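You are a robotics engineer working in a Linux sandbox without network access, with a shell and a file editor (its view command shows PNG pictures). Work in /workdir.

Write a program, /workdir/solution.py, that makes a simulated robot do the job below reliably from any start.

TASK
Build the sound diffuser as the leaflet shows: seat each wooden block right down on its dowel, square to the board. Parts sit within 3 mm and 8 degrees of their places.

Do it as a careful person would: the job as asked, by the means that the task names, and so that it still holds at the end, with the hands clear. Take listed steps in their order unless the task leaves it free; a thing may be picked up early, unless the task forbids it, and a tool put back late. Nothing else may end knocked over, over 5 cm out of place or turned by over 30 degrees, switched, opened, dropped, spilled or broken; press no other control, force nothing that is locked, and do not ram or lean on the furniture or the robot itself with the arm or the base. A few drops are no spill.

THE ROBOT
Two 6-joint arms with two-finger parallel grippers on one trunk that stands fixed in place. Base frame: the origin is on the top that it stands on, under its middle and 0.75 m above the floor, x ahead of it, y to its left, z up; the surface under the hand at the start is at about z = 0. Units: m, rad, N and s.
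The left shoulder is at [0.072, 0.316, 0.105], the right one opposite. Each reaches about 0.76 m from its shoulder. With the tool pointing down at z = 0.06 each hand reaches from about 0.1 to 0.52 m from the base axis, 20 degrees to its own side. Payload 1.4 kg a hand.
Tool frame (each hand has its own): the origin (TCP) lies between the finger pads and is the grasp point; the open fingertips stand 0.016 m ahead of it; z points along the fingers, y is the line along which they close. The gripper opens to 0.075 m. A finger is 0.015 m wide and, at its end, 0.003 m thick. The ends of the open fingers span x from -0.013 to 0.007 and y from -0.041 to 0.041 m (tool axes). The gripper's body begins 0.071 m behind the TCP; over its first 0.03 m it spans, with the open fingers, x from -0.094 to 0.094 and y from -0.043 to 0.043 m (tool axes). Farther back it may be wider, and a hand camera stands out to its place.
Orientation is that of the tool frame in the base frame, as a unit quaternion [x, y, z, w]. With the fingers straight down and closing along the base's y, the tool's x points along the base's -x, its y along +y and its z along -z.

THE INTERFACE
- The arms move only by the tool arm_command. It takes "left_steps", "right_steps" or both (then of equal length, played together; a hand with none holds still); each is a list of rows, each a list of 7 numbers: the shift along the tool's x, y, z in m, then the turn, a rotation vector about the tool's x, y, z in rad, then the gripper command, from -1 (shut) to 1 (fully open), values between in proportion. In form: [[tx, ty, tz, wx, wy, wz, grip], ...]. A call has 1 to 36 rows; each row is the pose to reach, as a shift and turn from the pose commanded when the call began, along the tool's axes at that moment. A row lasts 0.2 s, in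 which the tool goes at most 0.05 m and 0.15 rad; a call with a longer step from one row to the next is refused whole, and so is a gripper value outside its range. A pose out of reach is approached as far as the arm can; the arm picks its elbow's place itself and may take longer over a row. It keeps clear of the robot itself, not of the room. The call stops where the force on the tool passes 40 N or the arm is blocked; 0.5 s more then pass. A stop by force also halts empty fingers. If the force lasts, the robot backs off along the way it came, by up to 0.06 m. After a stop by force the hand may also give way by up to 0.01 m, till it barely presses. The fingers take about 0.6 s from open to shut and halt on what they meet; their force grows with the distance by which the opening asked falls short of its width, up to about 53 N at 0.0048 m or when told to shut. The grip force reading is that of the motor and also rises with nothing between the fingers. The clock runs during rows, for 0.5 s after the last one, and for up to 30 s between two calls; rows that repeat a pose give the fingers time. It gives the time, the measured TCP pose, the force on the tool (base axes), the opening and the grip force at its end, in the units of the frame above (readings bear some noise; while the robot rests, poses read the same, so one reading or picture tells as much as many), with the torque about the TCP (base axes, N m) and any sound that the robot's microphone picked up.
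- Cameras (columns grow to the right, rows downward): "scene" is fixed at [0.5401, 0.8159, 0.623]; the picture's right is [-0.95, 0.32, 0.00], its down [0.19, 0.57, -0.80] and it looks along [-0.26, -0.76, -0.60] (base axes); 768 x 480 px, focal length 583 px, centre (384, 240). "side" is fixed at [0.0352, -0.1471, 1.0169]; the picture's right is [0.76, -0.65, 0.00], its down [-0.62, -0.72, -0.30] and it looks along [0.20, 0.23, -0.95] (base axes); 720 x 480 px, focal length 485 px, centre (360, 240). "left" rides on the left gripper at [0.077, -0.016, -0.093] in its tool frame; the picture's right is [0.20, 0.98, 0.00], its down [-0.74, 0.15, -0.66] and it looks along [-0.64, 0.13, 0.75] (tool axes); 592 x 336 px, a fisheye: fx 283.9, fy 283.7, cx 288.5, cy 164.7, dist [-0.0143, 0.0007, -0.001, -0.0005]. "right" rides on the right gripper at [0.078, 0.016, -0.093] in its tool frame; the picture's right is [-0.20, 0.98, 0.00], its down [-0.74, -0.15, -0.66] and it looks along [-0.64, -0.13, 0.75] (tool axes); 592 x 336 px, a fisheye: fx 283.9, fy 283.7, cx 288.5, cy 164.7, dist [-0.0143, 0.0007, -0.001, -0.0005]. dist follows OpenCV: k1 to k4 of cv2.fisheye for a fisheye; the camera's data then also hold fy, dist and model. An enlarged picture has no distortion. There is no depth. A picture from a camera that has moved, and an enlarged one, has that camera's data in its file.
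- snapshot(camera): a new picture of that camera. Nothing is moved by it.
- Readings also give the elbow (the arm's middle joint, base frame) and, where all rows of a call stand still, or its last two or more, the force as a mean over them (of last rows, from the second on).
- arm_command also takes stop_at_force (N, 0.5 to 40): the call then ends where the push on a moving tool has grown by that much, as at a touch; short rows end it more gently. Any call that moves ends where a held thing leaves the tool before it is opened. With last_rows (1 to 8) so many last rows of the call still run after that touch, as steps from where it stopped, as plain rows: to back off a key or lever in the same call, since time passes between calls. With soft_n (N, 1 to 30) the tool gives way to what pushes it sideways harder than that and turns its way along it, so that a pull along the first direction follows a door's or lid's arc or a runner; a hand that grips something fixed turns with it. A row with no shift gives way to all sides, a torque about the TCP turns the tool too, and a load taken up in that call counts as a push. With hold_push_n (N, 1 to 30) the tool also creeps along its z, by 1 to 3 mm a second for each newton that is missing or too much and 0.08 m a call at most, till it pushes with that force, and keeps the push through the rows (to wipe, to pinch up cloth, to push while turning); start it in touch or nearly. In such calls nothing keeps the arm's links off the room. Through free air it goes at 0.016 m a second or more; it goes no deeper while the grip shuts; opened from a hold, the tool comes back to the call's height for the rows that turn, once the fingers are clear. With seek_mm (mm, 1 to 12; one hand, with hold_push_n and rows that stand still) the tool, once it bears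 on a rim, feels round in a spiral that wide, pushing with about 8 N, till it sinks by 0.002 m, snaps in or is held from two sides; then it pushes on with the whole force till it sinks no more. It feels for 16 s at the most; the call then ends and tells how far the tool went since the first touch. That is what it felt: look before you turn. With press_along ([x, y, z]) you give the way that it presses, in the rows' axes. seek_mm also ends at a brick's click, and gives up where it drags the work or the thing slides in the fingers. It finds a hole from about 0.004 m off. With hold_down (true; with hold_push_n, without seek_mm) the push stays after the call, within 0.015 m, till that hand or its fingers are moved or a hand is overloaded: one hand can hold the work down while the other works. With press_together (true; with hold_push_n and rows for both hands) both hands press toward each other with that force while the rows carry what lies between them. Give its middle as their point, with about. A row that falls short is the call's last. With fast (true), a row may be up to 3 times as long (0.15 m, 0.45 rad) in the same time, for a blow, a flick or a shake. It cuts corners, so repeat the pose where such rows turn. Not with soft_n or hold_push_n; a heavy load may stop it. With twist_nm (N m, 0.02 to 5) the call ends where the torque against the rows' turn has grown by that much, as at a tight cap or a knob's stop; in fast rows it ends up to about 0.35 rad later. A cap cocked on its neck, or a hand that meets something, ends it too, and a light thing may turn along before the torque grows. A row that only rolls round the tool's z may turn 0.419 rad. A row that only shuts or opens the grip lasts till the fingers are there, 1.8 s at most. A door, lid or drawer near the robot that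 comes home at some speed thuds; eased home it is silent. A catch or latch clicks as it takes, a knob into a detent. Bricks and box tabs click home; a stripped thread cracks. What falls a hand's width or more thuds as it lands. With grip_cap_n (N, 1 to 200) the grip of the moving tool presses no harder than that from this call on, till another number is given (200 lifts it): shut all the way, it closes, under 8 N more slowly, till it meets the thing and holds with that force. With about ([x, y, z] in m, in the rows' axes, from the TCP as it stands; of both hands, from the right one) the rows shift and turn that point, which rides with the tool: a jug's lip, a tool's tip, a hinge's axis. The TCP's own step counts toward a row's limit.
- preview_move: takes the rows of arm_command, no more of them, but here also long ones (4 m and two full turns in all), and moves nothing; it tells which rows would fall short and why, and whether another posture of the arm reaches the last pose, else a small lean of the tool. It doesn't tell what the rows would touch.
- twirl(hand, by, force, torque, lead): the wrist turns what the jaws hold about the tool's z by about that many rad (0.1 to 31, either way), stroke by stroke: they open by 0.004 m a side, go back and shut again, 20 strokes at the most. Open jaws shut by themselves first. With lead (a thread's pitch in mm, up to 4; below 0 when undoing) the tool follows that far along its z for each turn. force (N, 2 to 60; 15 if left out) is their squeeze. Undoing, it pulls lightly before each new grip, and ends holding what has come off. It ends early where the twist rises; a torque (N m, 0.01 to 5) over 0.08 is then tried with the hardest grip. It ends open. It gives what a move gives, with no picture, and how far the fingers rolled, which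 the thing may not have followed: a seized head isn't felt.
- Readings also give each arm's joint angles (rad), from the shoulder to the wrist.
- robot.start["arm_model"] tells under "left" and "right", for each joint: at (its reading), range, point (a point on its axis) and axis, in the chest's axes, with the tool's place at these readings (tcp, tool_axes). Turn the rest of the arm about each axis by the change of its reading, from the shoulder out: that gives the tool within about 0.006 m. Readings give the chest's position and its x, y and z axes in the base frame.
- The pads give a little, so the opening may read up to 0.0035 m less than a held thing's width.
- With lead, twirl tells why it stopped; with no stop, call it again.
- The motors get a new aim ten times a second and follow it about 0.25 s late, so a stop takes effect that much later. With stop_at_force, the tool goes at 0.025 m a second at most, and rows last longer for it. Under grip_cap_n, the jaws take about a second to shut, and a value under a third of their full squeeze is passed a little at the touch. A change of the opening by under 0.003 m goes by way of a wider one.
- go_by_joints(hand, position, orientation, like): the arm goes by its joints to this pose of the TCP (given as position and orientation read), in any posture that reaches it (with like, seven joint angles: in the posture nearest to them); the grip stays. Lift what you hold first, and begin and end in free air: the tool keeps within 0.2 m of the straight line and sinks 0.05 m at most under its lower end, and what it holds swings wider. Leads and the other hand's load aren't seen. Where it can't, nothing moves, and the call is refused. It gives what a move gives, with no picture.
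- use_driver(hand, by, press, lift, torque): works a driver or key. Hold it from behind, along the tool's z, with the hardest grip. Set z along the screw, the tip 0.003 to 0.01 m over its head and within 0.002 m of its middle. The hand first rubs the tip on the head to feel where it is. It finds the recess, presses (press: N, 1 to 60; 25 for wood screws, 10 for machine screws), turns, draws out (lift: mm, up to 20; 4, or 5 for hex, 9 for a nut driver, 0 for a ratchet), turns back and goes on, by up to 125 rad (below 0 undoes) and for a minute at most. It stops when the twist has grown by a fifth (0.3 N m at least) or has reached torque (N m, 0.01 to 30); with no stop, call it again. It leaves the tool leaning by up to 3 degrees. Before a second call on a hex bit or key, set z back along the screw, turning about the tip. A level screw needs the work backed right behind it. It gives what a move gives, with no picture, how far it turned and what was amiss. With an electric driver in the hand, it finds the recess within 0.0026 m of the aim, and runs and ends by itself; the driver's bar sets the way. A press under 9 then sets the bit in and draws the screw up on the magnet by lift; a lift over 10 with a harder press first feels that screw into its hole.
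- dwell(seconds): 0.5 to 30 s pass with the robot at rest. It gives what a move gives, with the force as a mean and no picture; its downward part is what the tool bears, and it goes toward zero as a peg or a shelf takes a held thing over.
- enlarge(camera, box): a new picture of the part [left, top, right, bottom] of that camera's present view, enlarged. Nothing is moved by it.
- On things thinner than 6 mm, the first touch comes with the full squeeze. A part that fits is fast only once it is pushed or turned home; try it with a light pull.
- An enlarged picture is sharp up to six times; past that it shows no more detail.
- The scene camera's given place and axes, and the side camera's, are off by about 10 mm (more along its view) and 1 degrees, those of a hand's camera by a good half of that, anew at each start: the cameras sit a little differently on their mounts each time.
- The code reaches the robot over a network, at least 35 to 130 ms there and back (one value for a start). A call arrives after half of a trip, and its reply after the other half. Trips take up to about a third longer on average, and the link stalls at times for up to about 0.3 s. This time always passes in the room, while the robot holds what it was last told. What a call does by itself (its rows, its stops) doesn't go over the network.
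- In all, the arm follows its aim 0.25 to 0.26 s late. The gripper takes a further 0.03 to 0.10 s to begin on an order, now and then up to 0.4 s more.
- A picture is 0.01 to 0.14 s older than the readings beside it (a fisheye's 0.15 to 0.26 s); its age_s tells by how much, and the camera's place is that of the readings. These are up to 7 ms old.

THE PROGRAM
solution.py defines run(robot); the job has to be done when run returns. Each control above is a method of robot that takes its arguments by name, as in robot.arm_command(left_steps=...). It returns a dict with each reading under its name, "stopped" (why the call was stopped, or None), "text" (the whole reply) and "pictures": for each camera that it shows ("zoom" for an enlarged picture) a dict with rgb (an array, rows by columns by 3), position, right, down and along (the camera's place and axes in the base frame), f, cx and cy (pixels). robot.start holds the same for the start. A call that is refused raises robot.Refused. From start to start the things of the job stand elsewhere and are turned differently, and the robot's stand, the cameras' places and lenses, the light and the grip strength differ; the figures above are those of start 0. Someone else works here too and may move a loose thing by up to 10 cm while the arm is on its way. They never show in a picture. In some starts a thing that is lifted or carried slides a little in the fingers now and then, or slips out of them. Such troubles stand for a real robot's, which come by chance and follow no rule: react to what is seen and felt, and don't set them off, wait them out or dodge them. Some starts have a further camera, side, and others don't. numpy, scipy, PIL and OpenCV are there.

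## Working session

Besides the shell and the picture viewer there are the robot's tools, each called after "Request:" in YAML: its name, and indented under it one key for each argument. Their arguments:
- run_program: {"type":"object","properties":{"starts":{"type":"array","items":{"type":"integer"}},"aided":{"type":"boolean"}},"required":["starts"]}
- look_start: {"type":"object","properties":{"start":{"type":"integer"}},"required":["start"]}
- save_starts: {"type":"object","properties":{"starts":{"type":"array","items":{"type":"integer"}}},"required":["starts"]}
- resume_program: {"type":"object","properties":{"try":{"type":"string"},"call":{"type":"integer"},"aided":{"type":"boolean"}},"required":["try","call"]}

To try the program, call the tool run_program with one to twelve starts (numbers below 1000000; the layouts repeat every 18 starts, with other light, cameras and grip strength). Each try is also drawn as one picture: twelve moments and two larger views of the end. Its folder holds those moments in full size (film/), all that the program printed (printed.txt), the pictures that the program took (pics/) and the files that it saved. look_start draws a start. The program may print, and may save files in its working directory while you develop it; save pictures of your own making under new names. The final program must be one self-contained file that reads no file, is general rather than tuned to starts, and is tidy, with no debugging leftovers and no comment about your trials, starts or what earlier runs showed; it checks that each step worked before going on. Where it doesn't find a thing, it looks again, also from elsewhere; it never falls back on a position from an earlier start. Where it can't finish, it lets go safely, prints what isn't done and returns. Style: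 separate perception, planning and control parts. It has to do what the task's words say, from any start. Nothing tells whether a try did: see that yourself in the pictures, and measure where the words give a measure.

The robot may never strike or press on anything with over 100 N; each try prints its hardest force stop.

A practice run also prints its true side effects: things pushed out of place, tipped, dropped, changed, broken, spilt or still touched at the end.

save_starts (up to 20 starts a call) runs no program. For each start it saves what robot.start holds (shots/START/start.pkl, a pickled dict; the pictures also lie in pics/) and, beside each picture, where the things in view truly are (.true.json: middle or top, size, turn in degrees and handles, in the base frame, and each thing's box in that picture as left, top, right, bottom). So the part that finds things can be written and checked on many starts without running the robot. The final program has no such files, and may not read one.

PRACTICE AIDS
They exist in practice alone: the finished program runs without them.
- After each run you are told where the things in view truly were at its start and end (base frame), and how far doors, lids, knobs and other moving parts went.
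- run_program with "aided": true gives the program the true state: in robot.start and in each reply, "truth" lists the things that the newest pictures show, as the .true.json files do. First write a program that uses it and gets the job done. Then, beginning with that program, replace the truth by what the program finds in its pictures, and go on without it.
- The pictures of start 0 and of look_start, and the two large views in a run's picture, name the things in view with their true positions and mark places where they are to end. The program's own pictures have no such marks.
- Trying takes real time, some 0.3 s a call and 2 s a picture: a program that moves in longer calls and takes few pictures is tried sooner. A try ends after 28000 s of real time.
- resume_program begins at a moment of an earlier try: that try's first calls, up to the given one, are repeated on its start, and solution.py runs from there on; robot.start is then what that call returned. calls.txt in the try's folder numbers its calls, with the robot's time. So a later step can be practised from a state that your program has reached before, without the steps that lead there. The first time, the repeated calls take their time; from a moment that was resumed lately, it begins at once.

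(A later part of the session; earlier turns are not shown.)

Request:
run_program:
  starts: [18,20,22,23,25,26,27,28,29,31,33,35]
  aided: true

```text
start 18: the simulator could not run this start; take another

start 20: the simulator could not run this start; take another

start 22: the simulator could not run this start; take another

start 23: the simulator could not run this start; take another

start 25: the program did not end by itself; ended at 114 s after 42 calls; force stops 0; side effects: none; picture: runs/009_start25/film.png
truly, at the start (base frame, m): short wooden block middle [0.171, -0.08, 0.015], turned -66.0 degrees; short wooden block middle [0.168, 0.403, 0.015], turned -95.0 degrees; short wooden block middle [0.246, 0.395, 0.015], turned -104.0 degrees; medium wooden block middle [0.27, 0.037, 0.028], turned -79.0 degrees; medium wooden block middle [0.333, 0.529, 0.028], turned -106.0 degrees; medium wooden block middle [0.356, 0.0, 0.028], turned 116.0 degrees; long wooden block middle [0.177, 0.062, 0.04], turned -53.0 degrees; long wooden block middle [0.455, 0.38, 0.04], turned -88.0 degrees; long wooden block middle [0.3, -0.072, 0.04], turned -118.0 degrees; long wooden block middle [0.328, 0.326, 0.04], turned -72.0 degrees; longest wooden block middle [0.537, 0.412, 0.053], turned -71.0 degrees; longest wooden block middle [0.341, 0.414, 0.053], turned -101.0 degrees; longest wooden block middle [0.443, 0.037, 0.053], turned 117.0 degrees; head grille middle [0.41, -0.285, 0.035], turned -90.0 degrees; body sleeve middle [0.45, -0.195, 0.032], turned -90.0 degrees; transformer can middle [0.28, -0.285, 0.015], turned -90.0 degrees
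truly, at the end (base frame, m): short wooden block middle [0.171, -0.08, 0.015], turned -66.0 degrees; short wooden block middle [0.168, 0.403, 0.015], turned -95.0 degrees; short wooden block middle [0.246, 0.395, 0.015], turned -104.0 degrees; medium wooden block middle [0.27, 0.037, 0.028], turned -79.0 degrees; medium wooden block middle [0.333, 0.529, 0.028], turned -106.0 degrees; medium wooden block middle [0.356, 0.0, 0.028], turned 116.0 degrees; long wooden block middle [0.177, 0.062, 0.04], turned -53.0 degrees; long wooden block middle [0.455, 0.38, 0.04], turned -88.0 degrees; long wooden block middle [0.3, -0.072, 0.04], turned -118.0 degrees; long wooden block middle [0.328, 0.326, 0.04], turned -72.0 degrees; longest wooden block middle [0.537, 0.412, 0.053], turned -71.0 degrees; longest wooden block middle [0.341, 0.414, 0.053], turned -101.0 degrees; longest wooden block middle [0.443, 0.037, 0.053], turned 117.0 degrees; transformer can middle [0.28, -0.285, 0.015], turned -90.0 degrees; microphone chassis on its stand middle [0.38, -0.42, 0.056], turned -90.0 degrees; head grille middle [0.41, -0.285, 0.035], turned -90.0 degrees

start 26: the program ran to its end; ended at 763 s after 356 calls; force stops 0; side effects: none; picture: runs/009_start26/film.png
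truly, at the start (base frame, m): short wooden block middle [0.191, -0.057, 0.015], turned 96.0 degrees; short wooden block middle [0.183, 0.283, 0.015], turned -58.0 degrees; short wooden block middle [0.258, 0.321, 0.015], turned -120.0 degrees; medium wooden block middle [0.422, -0.059, 0.028], turned -128.0 degrees; medium wooden block middle [0.3, 0.468, 0.028], turned -47.0 degrees; medium wooden block middle [0.466, -0.149, 0.028], turned -71.0 degrees; long wooden block middle [0.13, 0.065, 0.04], turned -103.0 degrees; long wooden block middle [0.415, 0.313, 0.04], turned -96.0 degrees; long wooden block middle [0.347, -0.125, 0.04], turned -15.0 degrees; long wooden block middle [0.348, 0.34, 0.04], turned -95.0 degrees; longest wooden block middle [0.474, 0.307, 0.053], turned -89.0 degrees; longest wooden block middle [0.461, 0.429, 0.053], turned -125.0 degrees; longest wooden block middle [0.497, -0.054, 0.053], turned 104.0 degrees; head grille middle [0.41, -0.335, 0.035], turned -90.0 degrees; body sleeve middle [0.45, -0.245, 0.032], turned -90.0 degrees; trim ring middle [0.31, -0.245, 0.005], turned -90.0 degrees
truly, at the end (base frame, m): short wooden block middle [0.391, 0.151, 0.033], turned -179.0 degrees; short wooden block middle [0.308, 0.192, 0.033], turned 180.0 degrees; short wooden block middle [0.349, 0.109, 0.033], turned 90.0 degrees; medium wooden block middle [0.432, 0.151, 0.046], turned -90.0 degrees; medium wooden block middle [0.35, 0.192, 0.046], turned -90.0 degrees; medium wooden block middle [0.308, 0.068, 0.046], turned -90.0 degrees; long wooden block middle [0.391, 0.109, 0.058], turned 0.0 degrees; long wooden block middle [0.308, 0.151, 0.058], turned -90.0 degrees; long wooden block middle [0.349, 0.068, 0.058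], turned 90.0 degrees; long wooden block middle [0.432, 0.192, 0.058], turned 90.0 degrees; longest wooden block middle [0.432, 0.109, 0.071], turned -90.0 degrees; longest wooden block middle [0.349, 0.151, 0.071], turned 180.0 degrees; longest wooden block middle [0.391, 0.068, 0.071], turned -180.0 degrees; transformer can middle [0.28, -0.335, 0.015], turned -90.0 degrees; microphone chassis on its stand middle [0.38, -0.47, 0.056], turned -90.0 degrees; head grille middle [0.41, -0.335, 0.035], turned -90.0 degrees
69 the short block is not where it was

start 27: the simulator could not run this start; take another

start 28: the program ran to its end; ended at 764 s after 361 calls; force stops 0; side effects: none; picture: runs/009_start28/film.png
truly, at the start (base frame, m): short wooden block middle [0.119, -0.149, 0.015], turned -64.0 degrees; short wooden block middle [0.18, 0.246, 0.015], turned -53.0 degrees; short wooden block middle [0.208, 0.128, 0.015], turned -10.0 degrees; medium wooden block middle [0.334, -0.086, 0.028], turned -76.0 degrees; medium wooden block middle [0.342, 0.349, 0.028], turned -98.0 degrees; medium wooden block middle [0.354, -0.219, 0.028], turned -101.0 degrees; long wooden block middle [0.237, -0.091, 0.04], turned 49.0 degrees; long wooden block middle [0.416, 0.241, 0.04], turned -119.0 degrees; long wooden block middle [0.345, -0.154, 0.04], turned -83.0 degrees; long wooden block middle [0.325, 0.238, 0.04], turned -89.0 degrees; longest wooden block middle [0.546, 0.267, 0.053], turned -63.0 degrees; longest wooden block middle [0.464, 0.32, 0.053], turned -70.0 degrees; longest wooden block middle [0.441, -0.094, 0.053], turned -83.0 degrees; body sleeve middle [0.45, -0.295, 0.032], turned -90.0 degrees;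 head grille middle [0.41, -0.385, 0.035], turned -90.0 degrees; trim ring middle [0.31, -0.295, 0.005], turned -90.0 degrees
truly, at the end (base frame, m): short wooden block middle [0.349, 0.059, 0.033], turned -91.0 degrees; short wooden block middle [0.308, 0.142, 0.033], turned -90.0 degrees; short wooden block middle [0.391, 0.101, 0.033], turned -91.0 degrees; medium wooden block middle [0.432, 0.101, 0.046], turned 0.0 degrees; medium wooden block middle [0.349, 0.142, 0.046], turned 180.0 degrees; medium wooden block middle [0.308, 0.018, 0.046], turned -180.0 degrees; long wooden block middle [0.391, 0.059, 0.058], turned -180.0 degrees; long wooden block middle [0.308, 0.101, 0.058], turned 180.0 degrees; long wooden block middle [0.349, 0.018, 0.058], turned 0.0 degrees; long wooden block middle [0.432, 0.142, 0.058], turned 180.0 degrees; longest wooden block middle [0.432, 0.059, 0.071], turned -90.0 degrees; longest wooden block middle [0.35, 0.101, 0.071], turned -90.0 degrees; longest wooden block middle [0.391, 0.018, 0.071], turned 0.0 degrees; transformer can middle [0.28, -0.385, 0.015], turned -90.0 degrees; microphone chassis on its stand middle [0.38, -0.52, 0.056], turned -90.0 degrees; trim ring middle [0.31, -0.295, 0.005], turned -90.0 degrees

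start 29: the simulator could not run this start; take another

start 31: the program ran to its end; ended at 720 s after 353 calls; force stops 0; side effects: none; picture: runs/009_start31/film.png
truly, at the start (base frame, m): short wooden block middle [0.071, -0.161, 0.015], turned 160.0 degrees; short wooden block middle [0.063, 0.145, 0.015], turned -89.0 degrees; short wooden block middle [0.156, 0.113, 0.015], turned -121.0 degrees; medium wooden block middle [0.277, -0.121, 0.028], turned -118.0 degrees; medium wooden block middle [0.263, 0.248, 0.028], turned -86.0 degrees; medium wooden block middle [0.388, -0.193, 0.028], turned -82.0 degrees; long wooden block middle [0.156, -0.143, 0.04], turned 15.0 degrees; long wooden block middle [0.347, 0.206, 0.04], turned -90.0 degrees; long wooden block middle [0.259, -0.252, 0.04], turned -15.0 degrees; long wooden block middle [0.268, 0.186, 0.04], turned -89.0 degrees; longest wooden block middle [0.435, 0.256, 0.053], turned -93.0 degrees; longest wooden block middle [0.305, 0.337, 0.053], turned 177.0 degrees; longest wooden block middle [0.394, -0.129, 0.053], turned -74.0 degrees; body sleeve middle [0.4, -0.345, 0.032], turned -90.0 degrees; head grille middle [0.36, -0.435, 0.035], turned -90.0 degrees; trim ring middle [0.26, -0.345, 0.005], turned -90.0 degrees
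truly, at the end (base frame, m): short wooden block middle [0.258, 0.092, 0.033], turned -90.0 degrees; short wooden block middle [0.341, 0.051, 0.033], turned -91.0 degrees; short wooden block middle [0.3, 0.009, 0.033], turned 180.0 degrees; medium wooden block middle [0.382, 0.051, 0.046], turned 0.0 degrees; medium wooden block middle [0.3, 0.092, 0.046], turned -1.0 degrees; medium wooden block middle [0.258, -0.032, 0.046], turned -1.0 degrees; long wooden block middle [0.258, 0.051, 0.058], turned 90.0 degrees; long wooden block middle [0.341, 0.009, 0.058], turned -90.0 degrees; long wooden block middle [0.299, -0.032, 0.058], turned 89.0 degrees; long wooden block middle [0.382, 0.092, 0.058], turned 180.0 degrees; longest wooden block middle [0.382, 0.009, 0.071], turned -90.0 degrees; longest wooden block middle [0.299, 0.05, 0.071], turned -180.0 degrees; longest wooden block middle [0.341, -0.033, 0.071], turned 0.0 degrees; transformer can middle [0.23, -0.435, 0.015], turned -90.0 degrees; trim ring middle [0.26, -0.345, 0.005], turned -90.0 degrees; head grille middle [0.36, -0.435, 0.035], turned -90.0 degrees

start 33: the program ran to its end; ended at 818 s after 383 calls; force stops 0; side effects: none; picture: runs/009_start33/film.png
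truly, at the start (base frame, m): short wooden block middle [0.242, -0.391, 0.015], turned -155.0 degrees; short wooden block middle [0.128, 0.088, 0.015], turned -49.0 degrees; short wooden block middle [0.286, 0.055, 0.015], turned -107.0 degrees; medium wooden block middle [0.296, -0.282, 0.028], turned -86.0 degrees; medium wooden block middle [0.319, 0.257, 0.028], turned -59.0 degrees; medium wooden block middle [0.35, -0.422, 0.028], turned -70.0 degrees; long wooden block middle [0.206, -0.232, 0.04], turned 13.0 degrees; long wooden block middle [0.403, 0.067, 0.04], turned -93.0 degrees; long wooden block middle [0.335, -0.352, 0.04], turned -74.0 degrees; long wooden block middle [0.199, -0.024, 0.04], turned -107.0 degrees; longest wooden block middle [0.493, 0.083, 0.053], turned 71.0 degrees; longest wooden block middle [0.422, 0.165, 0.053], turned -118.0 degrees; longest wooden block middle [0.414, -0.287, 0.053], turned 42.0 degrees; diffuser back board middle [0.37, -0.12, 0.017], turned -90.0 degrees; body sleeve middle [0.45, -0.495, 0.032], turned -90.0 degrees; trim ring middle [0.31, -0.495, 0.005], turned -90.0 degrees
truly, at the end (base frame, m): short wooden block middle [0.349, -0.141, 0.033], turned -90.0 degrees; short wooden block middle [0.308, -0.058, 0.033], turned 0.0 degrees; short wooden block middle [0.391, -0.099, 0.033], turned 180.0 degrees; medium wooden block middle [0.432, -0.099, 0.046], turned 1.0 degrees; medium wooden block middle [0.349, -0.058, 0.046], turned -90.0 degrees; medium wooden block middle [0.308, -0.182, 0.046], turned 1.0 degrees; long wooden block middle [0.308, -0.099, 0.058], turned -90.0 degrees; long wooden block middle [0.432, -0.058, 0.058], turned -90.0 degrees; long wooden block middle [0.349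, -0.182, 0.058], turned -90.0 degrees; long wooden block middle [0.391, -0.141, 0.058], turned -179.0 degrees; longest wooden block middle [0.193, -0.084, 0.053], turned 89.0 degrees; longest wooden block middle [0.35, -0.099, 0.071], turned -179.0 degrees; longest wooden block middle [0.432, -0.141, 0.071], turned 1.0 degrees; red tape gun middle [0.164, 0.554, 0.029], turned 10.0 degrees; trim ring middle [0.31, -0.495, 0.005], turned -90.0 degrees; transformer can middle [0.28, -0.585, 0.015], turned -90.0 degrees
truly, parts that move: brown carton back bottom flap turns from 90 (shut) to 0 (open) degrees: 0 at the start, 0 to 0 on the way, 0 at the end
47 the short block is not where it was
381 no move

start 35: the simulator could not run this start; take another
```

```bash
cd /workdir; ls -d runs/009*; for n in 18 20 25; do echo "== $n"; ls runs/009_start$n 2>/dev/null | tr '\n' ' '; tail -3 runs/009_start$n/printed.txt runs/009_start$n/log.txt 2>/dev/null| cut -c1-200; done; free -m; dmesg 2>/dev/null | tail -5; for n in 26 28 31 33; do echo "== $n"; grep -E '!!!|truth|UNLOC|lost|real time|stopped|board' runs/009_start$n/log.txt | grep -vE '^\[[0-9] ' | grep -v 'truth.*tilt None' | cut -c1-170 | head -12; done
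```

```text
runs/009_start18
runs/009_start20
runs/009_start22
runs/009_start23
runs/009_start25
runs/009_start26
runs/009_start27
runs/009_start28
runs/009_start29
runs/009_start31
runs/009_start33
runs/009_start35
== 18
dbg log.txt pics printed.txt solution.py == 20
dbg log.txt pics printed.txt solution.py == 25
calls.txt dbg film film.png log.txt pics printed.txt solution.py                total        used        free      shared  buff/cache   available
Mem:            3984         348        3385          13         473        3636
Swap:              0           0           0
== 26
[12 22s]    truth diffuser back board [370. 130.  17.] yaw -90.0 tilt 0
[44 155s] board [372.  134.8   0. ] yaw 0.67 blocks 13 missing [] fixed ['scene', 'side']
[46 194s]    truth diffuser leaflet [634. 100. 133.] yaw -90.0 tilt 0
[57 213s]    truth short wooden block [320.  16.  84.] yaw 129.0 tilt 9
[58 217s]    truth short wooden block [392. 149.  69.] yaw 180.0 tilt 1
[63 225s]    cmd l 15 [ 8.3  0.8 23.9 -0.  -0.   0.2] {'stop_at_force': 15} F [ 0.  -0.8  2.1] w 39.3 stopped in row 14 (left hand): the force on the tool changed by as m
[65 227s]    truth short wooden block [391. 151.  33.] yaw -179.0 tilt 0
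[68 235s]    truth short wooden block [289. 411.  15.] yaw -127.0 tilt 0
[69 235s] !!! the short block is not where it was
[80 260s]    truth short wooden block [336. 287. 116.] yaw 174.0 tilt 3
[81 265s]    truth short wooden block [339. 110.  69.] yaw 90.0 tilt 0
[93 282s]    truth short wooden block [349. 109.  33.] yaw 90.0 tilt 0
== 28
[12 23s]    truth diffuser back board [370.  80.  17.] yaw -90.0 tilt 0
[23 58s]    truth red tape gun [164. 754.  29.] yaw 10.0 tilt 0
[44 133s] board [368.3  72.9   0. ] yaw -0.43 blocks 13 missing [] fixed ['scene', 'side']
[54 188s]    truth short wooden block [391. 100.  69.] yaw -91.0 tilt 0
[54 188s]    truth diffuser leaflet [614.   5. 133.] yaw -87.0 tilt 0
[60 198s]    truth short wooden block [391. 101.  33.] yaw -91.0 tilt 0
[74 227s]    truth short wooden block [337.  59.  70.] yaw -91.0 tilt 0
[82 240s]    truth short wooden block [349.  59.  33.] yaw -91.0 tilt 0
[96 266s]    truth short wooden block [307. 143.  69.] yaw -90.0 tilt 0
[107 283s]    truth short wooden block [308. 142.  33.] yaw -90.0 tilt 0
[120 309s]    truth medium wooden block [442. 100.  82.] yaw 0.0 tilt 0
[134 331s]    truth medium wooden block [432. 101.  46.] yaw 0.0 tilt 0
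== 31
[13 26s]    truth diffuser back board [320.  30.  17.] yaw -90.0 tilt 0
[21 50s]    truth red tape gun [114. 704.  29.] yaw 10.0 tilt 0
[37 110s]    truth diffuser leaflet [547. -35. 133.] yaw -92.0 tilt 0
[43 130s] board [321.  28.   0.] yaw 0.90 blocks 13 missing [] fixed ['side']
[54 181s]    truth short wooden block [207.  77. 159.] yaw -91.0 tilt 1
[55 185s]    truth short wooden block [340.  51.  71.] yaw -91.0 tilt 0
[66 201s]    truth short wooden block [341.  51.  33.] yaw -91.0 tilt 0
[78 222s]    truth short wooden block [287.  10.  70.] yaw 180.0 tilt 1
[85 233s]    truth short wooden block [299.   9.  33.] yaw 180.0 tilt 0
[98 257s]    truth short wooden block [178. -59. 119.] yaw -157.0 tilt 4
[99 262s]    truth short wooden block [255.  92.  70.] yaw -91.0 tilt 2
[106 273s]    truth short wooden block [258.  92.  33.] yaw -90.0 tilt 0
== 33
[12 23s]    truth head grille [ 410. -585.   35.] yaw -90.0 tilt 0
[19 45s]    truth address label [385. 610.  75.] yaw -90.0 tilt 0
[30 86s]    truth diffuser leaflet [ 634. -150.  133.] yaw -90.0 tilt 0
[41 120s]    truth label feeder [411. 610.  38.] yaw -90.0 tilt 0
[44 131s] board [ 377.7 -122.5    0. ] yaw 0.98 blocks 13 missing [] fixed ['scene', 'side']
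[46 171s]    truth short wooden block [196.  68.  15.] yaw -109.0 tilt 0
[47 171s] look r ok moved [-0.2  0.2 -2.4 -0.1  0.1  0.1]  lost:['short']
[47 171s] !!! the short block is not where it was
[69 233s]    truth short wooden block [ 390. -101.   71.] yaw -180.0 tilt 1
[76 246s]    truth short wooden block [391. -99.  33.] yaw 180.0 tilt 0
[89 272s]    truth short wooden block [ 338. -142.   66.] yaw -91.0 tilt 1
[98 285s]    truth short wooden block [ 349. -141.   33.] yaw -90.0 tilt 0
```

```bash
cd /workdir && wc -l parts/*.py dev/*.py && cat dev/build.sh && free -m && nproc && cat parts/00_head.py parts/10_geometry.py
```

```text
   37 parts/00_head.py
  125 parts/10_geometry.py
  309 parts/20_edges.py
  149 parts/25_arm_model.py
  266 parts/30_finding.py
  130 parts/35_room.py
  156 parts/40_planning.py
  151 parts/45_choosing.py
  129 parts/50_control.py
  338 parts/60_job.py
  111 dev/debug.py
   56 dev/kin.py
   30 dev/lib.py
   16 dev/show.py
 2003 total
#!/bin/bash
# build.sh [final]
cd /workdir
if [ "$1" = final ]; then cat parts/*.py > solution.py; else cat parts/*.py dev/debug.py $1 > solution.py; fi
python3 -m py_compile solution.py && mkdir -p tmp/bak && tar czf tmp/bak/$(date +%d%H%M%S).tgz parts dev && wc -l solution.py
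               total        used        free      shared  buff/cache   available
Mem:            3984         337        3450          13         420        3647
Swap:              0           0           0
2
"""Builds the sound diffuser of the leaflet: thirteen wooden blocks, each seated on its dowel.

The parts of this file, in order: what is known beforehand, geometry, perception, planning,
control and the job itself. Lengths are in metres and poses are 4 x 4 matrices. The "room" frame
is the base frame as the cameras see it, tied to the board.
"""
import itertools

import cv2
import numpy as np
from scipy import ndimage
from scipy.linalg import block_diag
from scipy.sparse.csgraph import dijkstra
from scipy.spatial.transform import Rotation

# ======================================================================================
# The kit and the robot
# ======================================================================================

WIDTH = 0.040
LENGTHS = {"short": 0.030, "medium": 0.055, "long": 0.080, "longest": 0.105}  # the leaflet's order
PLAN = (("long", "medium", "longest", None),  # the leaflet's view from above, red strip at the bottom
        (None, "short", "long", "longest"),
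        ("medium", "longest", "short", "long"),
        ("short", "long", None, "medium"))
PITCH = 0.0416
BOARD_SIDE, BOARD_TOP = 0.196, 0.018
DOWEL_RADIUS, DOWEL_TOP, DOWEL_CHAMFER = 0.0048, 0.0337, 0.0012
STRIP = (-0.0953, -0.0868, -0.0503, 0.0503)  # x from, to, y from, to on the board
BEVEL = 0.0006
CELLS = {(i, j): np.array([(1.5 - i) * PITCH, (1.5 - j) * PITCH])
         for i in range(4) for j in range(4) if PLAN[i][j]}

SIDES = {"left": 1.0, "right": -1.0}
FULL_OPENING = 0.075
TIP = 0.016  # how far the fingertips stand ahead of the TCP



# ======================================================================================
# Geometry. Most of these take one pose or an array of poses.
# ======================================================================================

UP = np.array([0.0, 0.0, 1.0])


def turn(vector):
    return Rotation.from_rotvec(np.array(vector, float)).as_matrix()


def turn_of(matrix):
    return Rotation.from_matrix(np.array(matrix[..., :3, :3])).as_rotvec()


def transposed(matrix):
    return np.swapaxes(matrix, -1, -2)


def frame(rotation=np.eye(3), position=(0, 0, 0)):
    pose = np.zeros(np.broadcast_shapes(np.shape(rotation)[:-2], np.shape(position)[:-1]) + (4, 4))
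    pose[..., :3, :3], pose[..., :3, 3], pose[..., 3, 3] = rotation, position, 1
    return pose


def frame_of(axes, position):
    """A pose from three axes that are given to a few digits only."""
    u, _, v = np.linalg.svd(np.column_stack(axes))
    return frame(u @ v, position)


def upright(position, yaw=0.0):
    return frame(turn(UP * yaw), position)


def inverse(pose):
    back = transposed(pose[..., :3, :3])
    return frame(back, -(back @ pose[..., :3, 3:])[..., 0])


def carry(pose, points):
    """Points given in a frame, expressed in that frame's parent."""
    origin = pose[:3, 3] if pose.ndim == 2 else pose[:, None, :3, 3]
    return np.asarray(points) @ transposed(pose[..., :3, :3]) + origin


def nudged(pose, twist):
    """The pose shifted, and turned about its own origin, along the parent's axes."""
    return frame(turn(twist[..., 3:]) @ pose[..., :3, :3], pose[..., :3, 3] + twist[..., :3])


def shifted(pose, shift):
    return frame(pose[..., :3, :3], pose[..., :3, 3] + shift)


def twist_between(start, end):
    rotation = end[..., :3, :3] @ transposed(start[..., :3, :3])
    return np.concatenate([end[..., :3, 3] - start[..., :3, 3], turn_of(rotation)], -1)


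def between(start, end, shares):
    """Poses along the straight way from one pose to another."""
    return nudged(start, np.outer(shares, twist_between(start, end)))


def lever(offset):
    """What a twist about one point of a body comes to about a point this far from it."""
    matrix = np.eye(6)
    matrix[:3, 3:] = np.cross(np.eye(3), offset).T
    return matrix


def doubt(shift, angle):
    """The covariance of a pose from spreads in metres and degrees, each one number or one an axis."""
    return np.diag(np.r_[np.ones(3) * shift, np.radians(np.ones(3) * angle)] ** 2)


def unit(vectors):
    return vectors / np.maximum(np.linalg.norm(vectors, axis=-1, keepdims=True), 1e-12)


def norm(vector):
    return float(np.linalg.norm(vector))


def yaw_of(pose):
    return float(np.arctan2(pose[1, 0], pose[0, 0]))


def lean_of(pose):
    return float(np.arccos(np.clip(pose[2, 2], -1, 1)))


def off_square(angle):
    """An angle's distance from the nearest quarter turn."""
    return (angle + np.pi / 4) % (np.pi / 2) - np.pi / 4


def box_distance(pose, half, points):
    """How far points lie outside a box; negative inside."""
    beyond = np.abs((points - pose[:3, 3]) @ pose[:3, :3]) - half
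    return np.linalg.norm(np.maximum(beyond, 0), axis=-1) + np.minimum(beyond.max(-1), 0)


def box_skin(half):
    """Points on a box's edges and faces."""
    counts = [int(np.ceil(size / 0.0101)) + 1 for size in half]
    points = np.array(list(itertools.product(*[np.linspace(-1, 1, count) for count in counts])))
    return points[np.abs(points).max(1) > 0.999] * half


def box_corners(half):
    return np.array(list(itertools.product((-1, 1), repeat=3))) * half


def behind_box(pose, half, eye, points):
    """Which points the box hides from the eye."""
    start = (eye - pose[:3, 3]) @ pose[:3, :3]
    rays = (points - eye) @ pose[:3, :3]
    rays = np.where(np.abs(rays) < 1e-9, 1e-9, rays)
    near, far = (-half - start) / rays, (half - start) / rays
    enter, leave = np.minimum(near, far).max(-1), np.maximum(near, far).min(-1)
    return (enter < leave) & (enter < 1) & (leave > 0)
```

```bash
cd /workdir && cat parts/20_edges.py parts/25_arm_model.py
```

```text
# ======================================================================================
# Perception: pictures, shapes, and fitting the one to the other
# ======================================================================================


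class View:
    """A picture with its camera, whose pose is `given` as the robot reports it and `pose` as fitted."""

    FISHEYE_RIM = 1.05  # radians from the axis; farther out the picture is black

    def __init__(self, picture):
        self.picture = picture
        self.rgb = np.asarray(picture["rgb"], np.float32)
        self.smooth = cv2.GaussianBlur(self.rgb, (0, 0), 0.6)
        self.size = np.array(self.rgb.shape[1::-1])
        self.f = picture["f"]
        self.focal = np.array([self.f, picture.get("fy", self.f)])
        self.centre = np.array([picture["cx"], picture["cy"]]) - 0.5
        self.fisheye = np.r_[picture["dist"][::-1], 1] if picture.get("model") == "fisheye" else None
        self.given = frame_of([picture[axis] for axis in ("right", "down", "along")], picture["position"])
        self.pose = self.given.copy()
        self.masked = np.zeros(self.rgb.shape[:2], bool)
        if self.fisheye is not None:
            rows, columns = np.indices(self.masked.shape)
            self.masked = np.hypot(columns - self.centre[0], rows - self.centre[1]) > self.FISHEYE_RIM * self.f
        self.colours = None

    @property
    def eye(self):
        return self.pose[:3, 3]

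    def local(self, points):
        return (points - self.eye) @ self.pose[:3, :3]

    def pixels(self, local):
        depth = local[..., 2:]
        scale = 1 / np.maximum(depth, 0.005)
        if self.fisheye is not None:
            radius = np.maximum(np.linalg.norm(local[..., :2], axis=-1, keepdims=True), 1e-9)
            angle = np.minimum(np.arctan2(radius, depth), 1.5)
            scale = angle * np.polyval(self.fisheye, angle ** 2) / radius
        return np.where(depth > 0.005, self.focal * local[..., :2] * scale + self.centre, -1e4)

    def project(self, points):
        return self.pixels(self.local(points))

    def shows(self, pixels, border=3):
        inside = ((pixels >= border) & (pixels <= self.size - 1 - border)).all(-1)
        at = np.clip(np.rint(pixels), 0, self.size - 1).astype(int)
        return inside & ~self.masked[at[..., 1], at[..., 0]]

    def mask(self, corners, grow):
        """Leave out what the hull of these points (camera frame) covers, and `grow` pixels round it."""
        shares = np.linspace(0, 1, 5)[:, None, None, None]
        points = (shares * corners + (1 - shares) * corners[:, None]).reshape(-1, 3)
        hull = cv2.convexHull(np.rint(self.pixels(points[points[:, 2] > 0.006])).astype(np.int32))
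        image = np.zeros(self.masked.shape, np.uint8)
        cv2.fillConvexPoly(image, hull, 1)
        cv2.polylines(image, [hull], True, 1, max(1, int(2 * grow)))
        self.masked |= image > 0

    def mask_balls(self, balls, grow):
        """Leave out what these balls (x, y, z, radius) cover when grown by so many metres."""
        image = np.zeros(self.masked.shape, np.uint8)
        for local, radius in zip(self.local(balls[:, :3]), balls[:, 3] + grow):
            if local[2] > 0.05:
                middle = np.rint(self.pixels(local)).astype(int)
                cv2.circle(image, middle.tolist(), int(self.f * radius / local[2]), 1, -1)
        self.masked |= image > 0


def sample(image, pixels):
    """Values of an image between its pixels, for an array of places of any shape."""
    flat = pixels.reshape(-1, 2).astype(np.float32)
    grid = np.zeros((len(flat) // 1024 + 1, 1024, 2), np.float32)
    grid.reshape(-1, 2)[:len(flat)] = flat
    layers = image.reshape(*image.shape[:2], -1)
    values = [cv2.remap(np.ascontiguousarray(layers[..., k:k + 4]), grid, None, cv2.INTER_LINEAR,
                        borderMode=cv2.BORDER_REPLICATE).reshape(grid.shape[0] * 1024, -1)
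              for k in range(0, layers.shape[2], 4)]
    return np.hstack(values)[:len(flat)].reshape(pixels.shape[:-1] + image.shape[2:])


def box_outline(half, eye, pixel, bevel=BEVEL):
    """Points on the edges of a box that face the eye, the edges' directions, and the way outward
    (zero where both faces show). `pixel` is the angle between two points."""
    points, tangents, outward = [], [], []
    axes = np.eye(3)
    for along, s, t in itertools.product(range(3), (-1, 1), (-1, 1)):
        a, b = (along + 1) % 3, (along + 2) % 3
        facing = int(s * eye[a] > half[a]) + int(t * eye[b] > half[b])
        if not facing:
            continue
        middle = s * (half[a] - bevel) * axes[a] + t * (half[b] - bevel) * axes[b]
        ends = unit(middle + np.outer((-1, 1), half[along] * axes[along]) - eye)
        count = int(np.clip(norm(ends[0] - ends[1]) / pixel, 2, 28))
        way = unit(s * axes[a] + t * axes[b])
        if facing == 1:
            side = unit(np.cross(axes[along], eye - middle))
            way = side * np.sign(side @ way)
        elif way[2] > 0.5:
            middle = middle - bevel * UP  # a bevel is lit like the top beside it
        steps = ((np.arange(count) + 0.5) / count * 2 - 1) * (half[along] - 0.0015)
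        points.append(middle + bevel * way + np.outer(steps, axes[along]))
        tangents.append(np.tile(axes[along], (count, 1)))
        outward.append(np.tile(way * (facing == 1), (count, 1)))
    if not points:
        return np.zeros((3, 0, 3))
    return np.stack([np.vstack(points), np.vstack(tangents), np.vstack(outward)])


class Block:
    """A wooden block. Its frame lies in its middle, with z away from the hole."""

    surround = 0.022  # the table this near is taken to be bare

    def __init__(self, kind, pose):
        self.kind, self.pose = kind, pose
        self.length = LENGTHS[kind]
        self.half = np.array([WIDTH, WIDTH, self.length]) / 2
        self.doubt = doubt([0.004, 0.004, 1e-5], [1e-3, 1e-3, 5])
        self.cell, self.lost = None, False

    @property
    def boxes(self):
        return [(self.pose, self.half)]

    @property
    def skin(self):
        return carry(self.pose, box_skin(self.half))

    def outline(self, eye, pixel):
        return box_outline(self.half, eye, pixel)

    def hides(self, eye, points, grow=0.0):
        return behind_box(self.pose, self.half + grow, eye, points)

    @property
    def top(self):
        return carry(self.pose, UP * self.length / 2)

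    @property
    def foot(self):
        return carry(self.pose, -UP * self.length / 2)


class Board:
    """The back board. Its frame lies on the table under its middle, with x away from the red strip."""

    surround = 0.03

    def __init__(self, pose):
        self.pose = pose
        self.half = np.array([BOARD_SIDE, BOARD_SIDE, BOARD_TOP]) / 2

    @property
    def boxes(self):
        dowel = np.array([DOWEL_RADIUS, DOWEL_RADIUS, DOWEL_TOP])
        return [(self.pose, self.half * [1, 1, 2])] + [(self.pose @ upright([*xy, 0]), dowel) for xy in CELLS.values()]

    def outline(self, eye, pixel):
        lift = UP * BOARD_TOP / 2
        slab = box_outline(self.half, eye - lift, 1.5 * pixel)
        slab[0] += lift
        parts = [slab[:, slab[0, :, 2] > 0.6 * BOARD_TOP]]
        x0, x1, y0, y1 = STRIP
        parts += [np.array([[[x, y, BOARD_TOP]], [[0, 1, 0]], [[out, 0, 0]]])
                  for x, out in ((x0, -1), (x1, 1)) for y in np.linspace(y0 + 0.004, y1 - 0.004, 9)]
        parts += [np.array([[[x, y, BOARD_TOP]], [[1, 0, 0]], [[0, out, 0]]])
                  for y, out in ((y0, -1), (y1, 1)) for x in np.linspace(x0 + 0.003, x1 - 0.003, 3)]
        parts += [self.dowel_outline(place, eye) for place in CELLS.values()]
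        edges = np.concatenate(parts, axis=1)
        hidden = np.zeros(edges.shape[1], bool)
        for place in CELLS.values():
            other = np.linalg.norm(edges[0, :, :2] - place, axis=1) > 2 * DOWEL_RADIUS
            half = np.array([DOWEL_RADIUS, DOWEL_RADIUS, DOWEL_TOP / 2]) + 0.0005
            hidden |= other & behind_box(upright([*place, DOWEL_TOP / 2]), half, eye, edges[0])
        return edges[:, ~hidden]

    @staticmethod
    def dowel_outline(place, eye):
        toward = eye - [*place, DOWEL_TOP]
        rise = np.arctan2(toward[2], norm(toward[:2]))
        angles = np.arctan2(toward[1], toward[0]) + np.radians([90, 90, -90, -90, 150, 180, 210, -30, 0, 30])
        out = np.column_stack([np.cos(angles), np.sin(angles), np.zeros(10)])
        shoulder = DOWEL_TOP - DOWEL_CHAMFER
        heights = np.array([shoulder - 0.002, shoulder - 0.007] * 2 + [shoulder] * 6)
        points = [*place, 0] + DOWEL_RADIUS * out + np.outer(heights, UP)
        if rise < np.pi / 4:
            points[4:7] += DOWEL_CHAMFER * (UP - out[4:7])
        tangents = np.cross(UP, out)
        tangents[:4] = UP
        if rise > 1.2:
            points[:4, 2], tangents[:4] = shoulder, np.cross(UP, out[:4])
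        out[7:] = 0
        return np.stack([points, tangents, out])

    def hides(self, eye, points, grow=0.0):
        return behind_box(self.pose @ upright(UP * BOARD_TOP / 2), self.half - 0.0005, eye, points)

    def seat(self, cell, length):
        """The pose of a block of this length that sits right down on the cell's dowel."""
        return self.pose @ upright([*CELLS[cell], BOARD_TOP + length / 2])


class Edges:
    """The edges that some bodies should show in a view, as points that ride with the bodies."""

    def __init__(self, view, bodies, others=(), spacing=6.0):
        self.view, self.bodies = view, list(bodies)
        parts, owners = [np.zeros((3, 0, 3))], [np.zeros(0, int)]
        for index, body in enumerate(self.bodies):
            parts.append(body.outline(carry(inverse(body.pose), view.eye), spacing / view.f))
            owners.append(np.full(parts[-1].shape[1], index))
        self.parts, self.owner = np.concatenate(parts, axis=1), np.concatenate(owners)
        self.total = np.bincount(self.owner, minlength=len(self.bodies))
        points = self.placed()[0]
        keep = view.shows(view.project(points))
        for index, body in enumerate(self.bodies + list(others)):
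            keep &= ~(body.hides(view.eye, points, 0.0007) & (self.owner != index))
        self.parts, self.owner = self.parts[:, keep], self.owner[keep]

    def placed(self):
        poses = np.array([body.pose for body in self.bodies]).reshape(-1, 4, 4)[self.owner]
        parts = np.einsum("nij,knj->kni", poses[:, :3, :3], self.parts)
        parts[0] += poses[:, :3, 3]
        return parts

    def seen(self):
        """The points in the room and in the picture, and the edges' normals in the picture."""
        points, tangents, outward = self.placed()
        pixels = self.view.project(points)
        along = unit(self.view.project(points + 1e-4 * tangents) - pixels)
        normals = along[:, ::-1] * [1, -1]
        flip = ((self.view.project(points + 1e-4 * outward) - pixels) * normals).sum(1) < 0
        return points, pixels, np.where(flip[:, None], -normals, normals)

    def search(self, reach, keep=3):
        """Look across every edge for the sharpest changes of colour, `reach` pixels to each side."""
        _, pixels, self.normals = self.seen()
        offsets = np.arange(-reach - 2, reach + 2.01, 0.5)
        line = pixels[:, None] + offsets[:, None] * self.normals[:, None]
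        along = self.normals[:, None, ::-1] * [1, -1]
        profile = sum(sample(self.view.smooth, line + k * along) for k in (-1.5, 0, 1.5)) / 3
        step = np.linalg.norm(profile[:, 2:] - profile[:, :-2], axis=-1)
        level = np.linalg.norm(profile[:, 1:-1], axis=-1)
        before, here, after = step[:, :-2], step[:, 1:-1], step[:, 2:]
        strength = here / (2.0 + 0.022 * level[:, 1:-1])
        strength *= (here >= before) & (here > after) & (strength > 1) & (np.abs(offsets[2:-2]) <= reach)
        strength *= here > 0.6 * cv2.dilate(here, np.ones((1, 11), np.uint8))
        place = offsets[2:-2] + 0.25 * (before - after) / np.minimum(before - 2 * here + after, -1e-6)
        best = np.argsort(-strength, axis=1)[:, :keep]
        self.found = np.take_along_axis(place, best, 1) + (pixels * self.normals).sum(1)[:, None]
        self.strength = np.take_along_axis(strength, best, 1)

    def misses(self, scale):
        """For each point: how far the likeliest edge found lies from it, and how much that counts."""
        points = self.placed()[0]
        gaps = self.found - (self.view.project(points) * self.normals).sum(1)[:, None]
        weights = np.minimum(self.strength / 3, 1) / (1 + (gaps / scale) ** 2) ** 2
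        rows, best = np.arange(len(gaps)), weights.argmax(1)
        return points, gaps[rows, best], weights[rows, best]

    def slopes(self, points):
        """Pixels across the edge for each metre that a point moves."""
        moved = self.view.project(points + 1e-5 * np.eye(3)[:, None]) - self.view.project(points)
        return (moved * self.normals).sum(2).T / 1e-5

    def support(self, body=None, tolerance=1.3):
        """How many points were looked for, and the share of them with an edge where it should be."""
        mine = np.ones(len(self.owner), bool) if body is None else self.owner == self.bodies.index(body)
        if not mine.any():
            return 0, 0.0
        _, gaps, weights = self.misses(tolerance)
        return int(mine.sum()), float(((np.abs(gaps) < tolerance) & (weights > 0))[mine].mean())


def fit(view, bodies, free, others=(), reaches=(8, 4, 2.5), believed=None):
    """Move the free things, bodies or the view itself, until the bodies' edges lie on the picture's.

    `free` maps each such thing to the covariance about its present pose, or for the view about the
    `believed` one. Returns the edges at the end, with `doubts`, the covariances that remain.
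    """
    things = list(free)
    believed = np.array([believed if thing is view and believed is not None else thing.pose for thing in things])
    system = stiffness = block_diag(*[np.linalg.inv(free[thing]) for thing in things])
    for reach in reaches:
        edges = Edges(view, bodies, others)
        if not len(edges.owner):
            break
        edges.search(reach)
        for scale in np.maximum(reach * np.array([0.8, 0.6, 0.45, 0.35, 0.3]), 0.8):
            points, gaps, weights = edges.misses(scale)
            slopes = edges.slopes(points)
            columns = []
            for thing in things:
                sign = -1.0 if thing is view else (edges.owner == edges.bodies.index(thing))[:, None]
                columns.append(sign * np.hstack([slopes, np.cross(points - thing.pose[:3, 3], slopes)]))
            jacobian = np.hstack(columns)
            weighted = jacobian.T * (weights / (0.7 + 0.25 * scale) ** 2)
            drift = twist_between(believed, np.array([thing.pose for thing in things])).ravel()
            system = weighted @ jacobian + stiffness
            step = np.linalg.solve(system, weighted @ gaps - stiffness @ drift)
            for thing, twist in zip(things, step.reshape(-1, 6)):
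                thing.pose = nudged(thing.pose, twist)
    remaining = np.linalg.inv(system)
    edges.doubts = {thing: remaining[6 * k:6 * k + 6, 6 * k:6 * k + 6] for k, thing in enumerate(things)}
    return edges


# ======================================================================================
# The arms as models: joints, shape, and how the true tool differs from the one that is read
# ======================================================================================


class Linkage:
    """The six joints of one arm: a turret, three joints in an upright plane, a swivel and a roll."""

    MOVING = [0, 1, 3, 4, 5, 6]

    def __init__(self, model, chest):
        self.rest = np.array(model["at"])[self.MOVING]
        self.limits = np.array(model["range"])[self.MOVING]
        self.points = carry(chest, np.array(model["point"])[self.MOVING])
        self.axes = unit(np.array(model["axis"])[self.MOVING] @ chest[:3, :3].T)
        self.tool = chest @ frame_of(model["tool_axes"], model["tcp"])
        wrist = self.points[5] + self.axes[5] * ((self.points[4] - self.points[5]) @ self.axes[5])
        self.wrist = carry(inverse(self.tool), wrist)
        self.base = self.points[0, :2]
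        self.shoulder = np.array([norm(self.points[1, :2] - self.base), self.points[1, 2]])
        self.links = np.linalg.norm(np.diff([*self.points[1:4], wrist], axis=0), axis=1)
        at_rest = self.bends(self.tool)
        self.signs = np.sign(self.bends(self.forward(self.rest + 0.01)[0][0]) - at_rest)
        self.zeros = self.rest - self.signs * at_rest

    def forward(self, angles):
        """For each row of angles: the tool's pose, and a point on each joint's axis and that axis."""
        moved = frame(position=np.zeros((len(np.atleast_2d(angles)), 3)))
        points, axes = [], []
        for point, axis, change in zip(self.points, self.axes, np.atleast_2d(angles - self.rest).T):
            points.append(moved[:, :3, :3] @ point + moved[:, :3, 3])
            axes.append(moved[:, :3, :3] @ axis)
            rotation = turn(np.outer(change, axis))
            moved = moved @ frame(rotation, point - rotation @ point)
        return moved @ self.tool, np.stack(points, 1), np.stack(axes, 1)

    def bends(self, tools):
        """The joints' geometric angles; the elbow's is zero where the tool is out of reach."""
        upper, fore, hand = self.links
        x, y, z = (tools[..., :3, k] for k in range(3))
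        wrist = tools[..., :3, 3] + tools[..., :3, :3] @ self.wrist
        away = wrist[..., :2] - self.base
        turret = np.arctan2(away[..., 1], away[..., 0])
        cos, sin = np.cos(turret), np.sin(turret)
        pitch = np.arctan2(z[..., 0] * cos + z[..., 1] * sin, z[..., 2]) % (2 * np.pi)
        swivel = np.arcsin(np.clip(z[..., 1] * cos - z[..., 0] * sin, -1, 1))
        out = np.linalg.norm(away, axis=-1) - hand * np.sin(pitch) - self.shoulder[0]
        up = wrist[..., 2] - hand * np.cos(pitch) - self.shoulder[1]
        elbow = np.arccos(np.clip((out ** 2 + up ** 2 - upper ** 2 - fore ** 2) / (2 * upper * fore), -1, 1))
        shoulder = np.arctan2(out, up) - np.arctan2(fore * np.sin(elbow), upper + fore * np.cos(elbow))
        pivot = np.stack([np.cos(pitch) * cos, np.cos(pitch) * sin, -np.sin(pitch)], -1)
        roll = np.arctan2((pivot * y).sum(-1), (pivot * x).sum(-1))
        return np.stack([turret, shoulder, elbow, pitch - shoulder - elbow, swivel, roll], -1)

    def solve(self, tools):
        return self.bends(tools) * self.signs + self.zeros

    def slack(self, angles):
        """How many radians a posture is from the nearest end of a joint, or from a stretched elbow."""
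        ends = np.minimum(angles - self.limits[:, 0], self.limits[:, 1] - angles).min(-1)
        bends = (angles - self.zeros) * self.signs
        return np.minimum(ends, np.minimum((bends[..., 2] - 0.3) / 2, 1.2 - np.abs(bends[..., 4])))


def gripper_balls(opening, side):
    """Balls (x, y, z, radius) in the tool frame that cover the fingers, the gripper and its camera."""
    balls = []
    for z in (0.014, 0.008, 0.0, -0.01, -0.022, -0.036, -0.052, -0.068):
        radius = np.interp(z, (-0.07, -0.04, -0.012, TIP), (0.031, 0.019, 0.0074, 0.004)) / 2
        ends = -0.004 - 0.84 * (TIP - z) + radius, 0.0065 - radius
        for x in np.linspace(*ends, 2 + int((ends[1] - ends[0]) / (0.008 + 1.5 * radius))):
            balls += [(x, sign * (opening / 2 + radius), z, radius) for sign in (-1, 1)]
    balls += [(x, y, -0.087, 0.017) for x in (-0.078, -0.05, -0.023, 0.004) for y in (-0.04, -0.014, 0.014, 0.04)]
    balls += [(x, -0.01 * side, -0.12, 0.014) for x in (0.01, 0.035, 0.06)]
    balls += [(0.089, -0.017 * side, -0.112, 0.027), (-0.044, 0, -0.13, 0.042), (-0.044, 0, -0.18, 0.06)]
    return np.array(balls)


def balls_along(starts, ends, count, radius):
    points = starts[:, None] + np.linspace(0, 1, count)[:, None] * (ends - starts)[:, None]
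    return np.concatenate([points, np.full(points.shape[:2] + (1,), radius)], -1)


class Calibration:
    """Learns from located pictures where the tool truly is when the joints read given angles.

    The difference is put down to offsets and sag of the joints, to the place of the arm's base and of
    the camera, and to a small remainder that holds only near the last picture.
    """

    SPREADS = np.r_[np.radians([1.2, 1.2, 1.2, 3, 3, 3]), np.radians([2, 2, 3, 3]),
                    [0.01] * 3, np.radians([1] * 3), [0.0015] * 3, np.radians([0.7] * 3),
                    [0.0008] * 3, np.radians([0.2] * 3)]
    PICTURE_NOISE = doubt(0.0003, 0.08)

    def __init__(self, linkage):
        self.linkage = linkage
        self.causes = np.zeros(len(self.SPREADS))
        self.covariance = np.diag(self.SPREADS ** 2)
        self.last_angles = linkage.rest

    def effects(self, angles):
        """For each row of angles: the tool's twist for a unit of each cause."""
        tools, points, axes = self.linkage.forward(angles)
        tcp = tools[:, None, :3, 3]
        base_axes, tool_axes = np.broadcast_to(np.eye(3), (len(tools), 3, 3)), transposed(tools[:, :3, :3])

        def slide(along):
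            return np.concatenate([along, 0 * along], -1)

        def swing(about, at):
            return np.concatenate([np.cross(about, tcp - at), about], -1)

        joints = swing(axes, points)
        sag = joints[:, 1:5] * joints[:, 1:5, 2:3]
        return transposed(np.concatenate([joints, sag, slide(base_axes), swing(base_axes, points[:, :1]),
                                          slide(tool_axes), swing(tool_axes, tcp),
                                          slide(base_axes), swing(base_axes, tcp)], 1))

    def error(self, angles):
        return (self.effects(angles) @ self.causes).reshape(np.shape(angles))

    def true(self, read):
        return nudged(read, self.error(self.linkage.solve(read)))

    def read(self, true):
        """What has to be read for the tool to be truly there."""
        read = true
        for _ in range(3):
            read = nudged(true, -self.error(self.linkage.solve(read)))
        return read

    def arrive(self, angles):
        """Let the remainder fade with the way from the last picture, and give the tool's covariance."""
        kept = np.exp(-norm(angles - self.last_angles) / 0.8 - 0.05)
        fade = np.r_[np.ones(len(self.causes) - 6), [kept] * 6]
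        self.causes *= fade
        self.covariance = self.covariance * np.outer(fade, fade) + np.diag((1 - fade ** 2) * self.SPREADS ** 2)
        self.last_angles = angles
        effects = self.effects(angles)[0]
        return effects @ self.covariance @ effects.T + self.PICTURE_NOISE

    def learn(self, before, after, twist):
        """Take in that a picture moved the tool by this twist and narrowed its covariance."""
        gain = self.covariance @ self.effects(self.last_angles)[0].T @ np.linalg.inv(before)
        self.causes += gain @ twist
        self.covariance -= gain @ (before - after) @ gain.T
```

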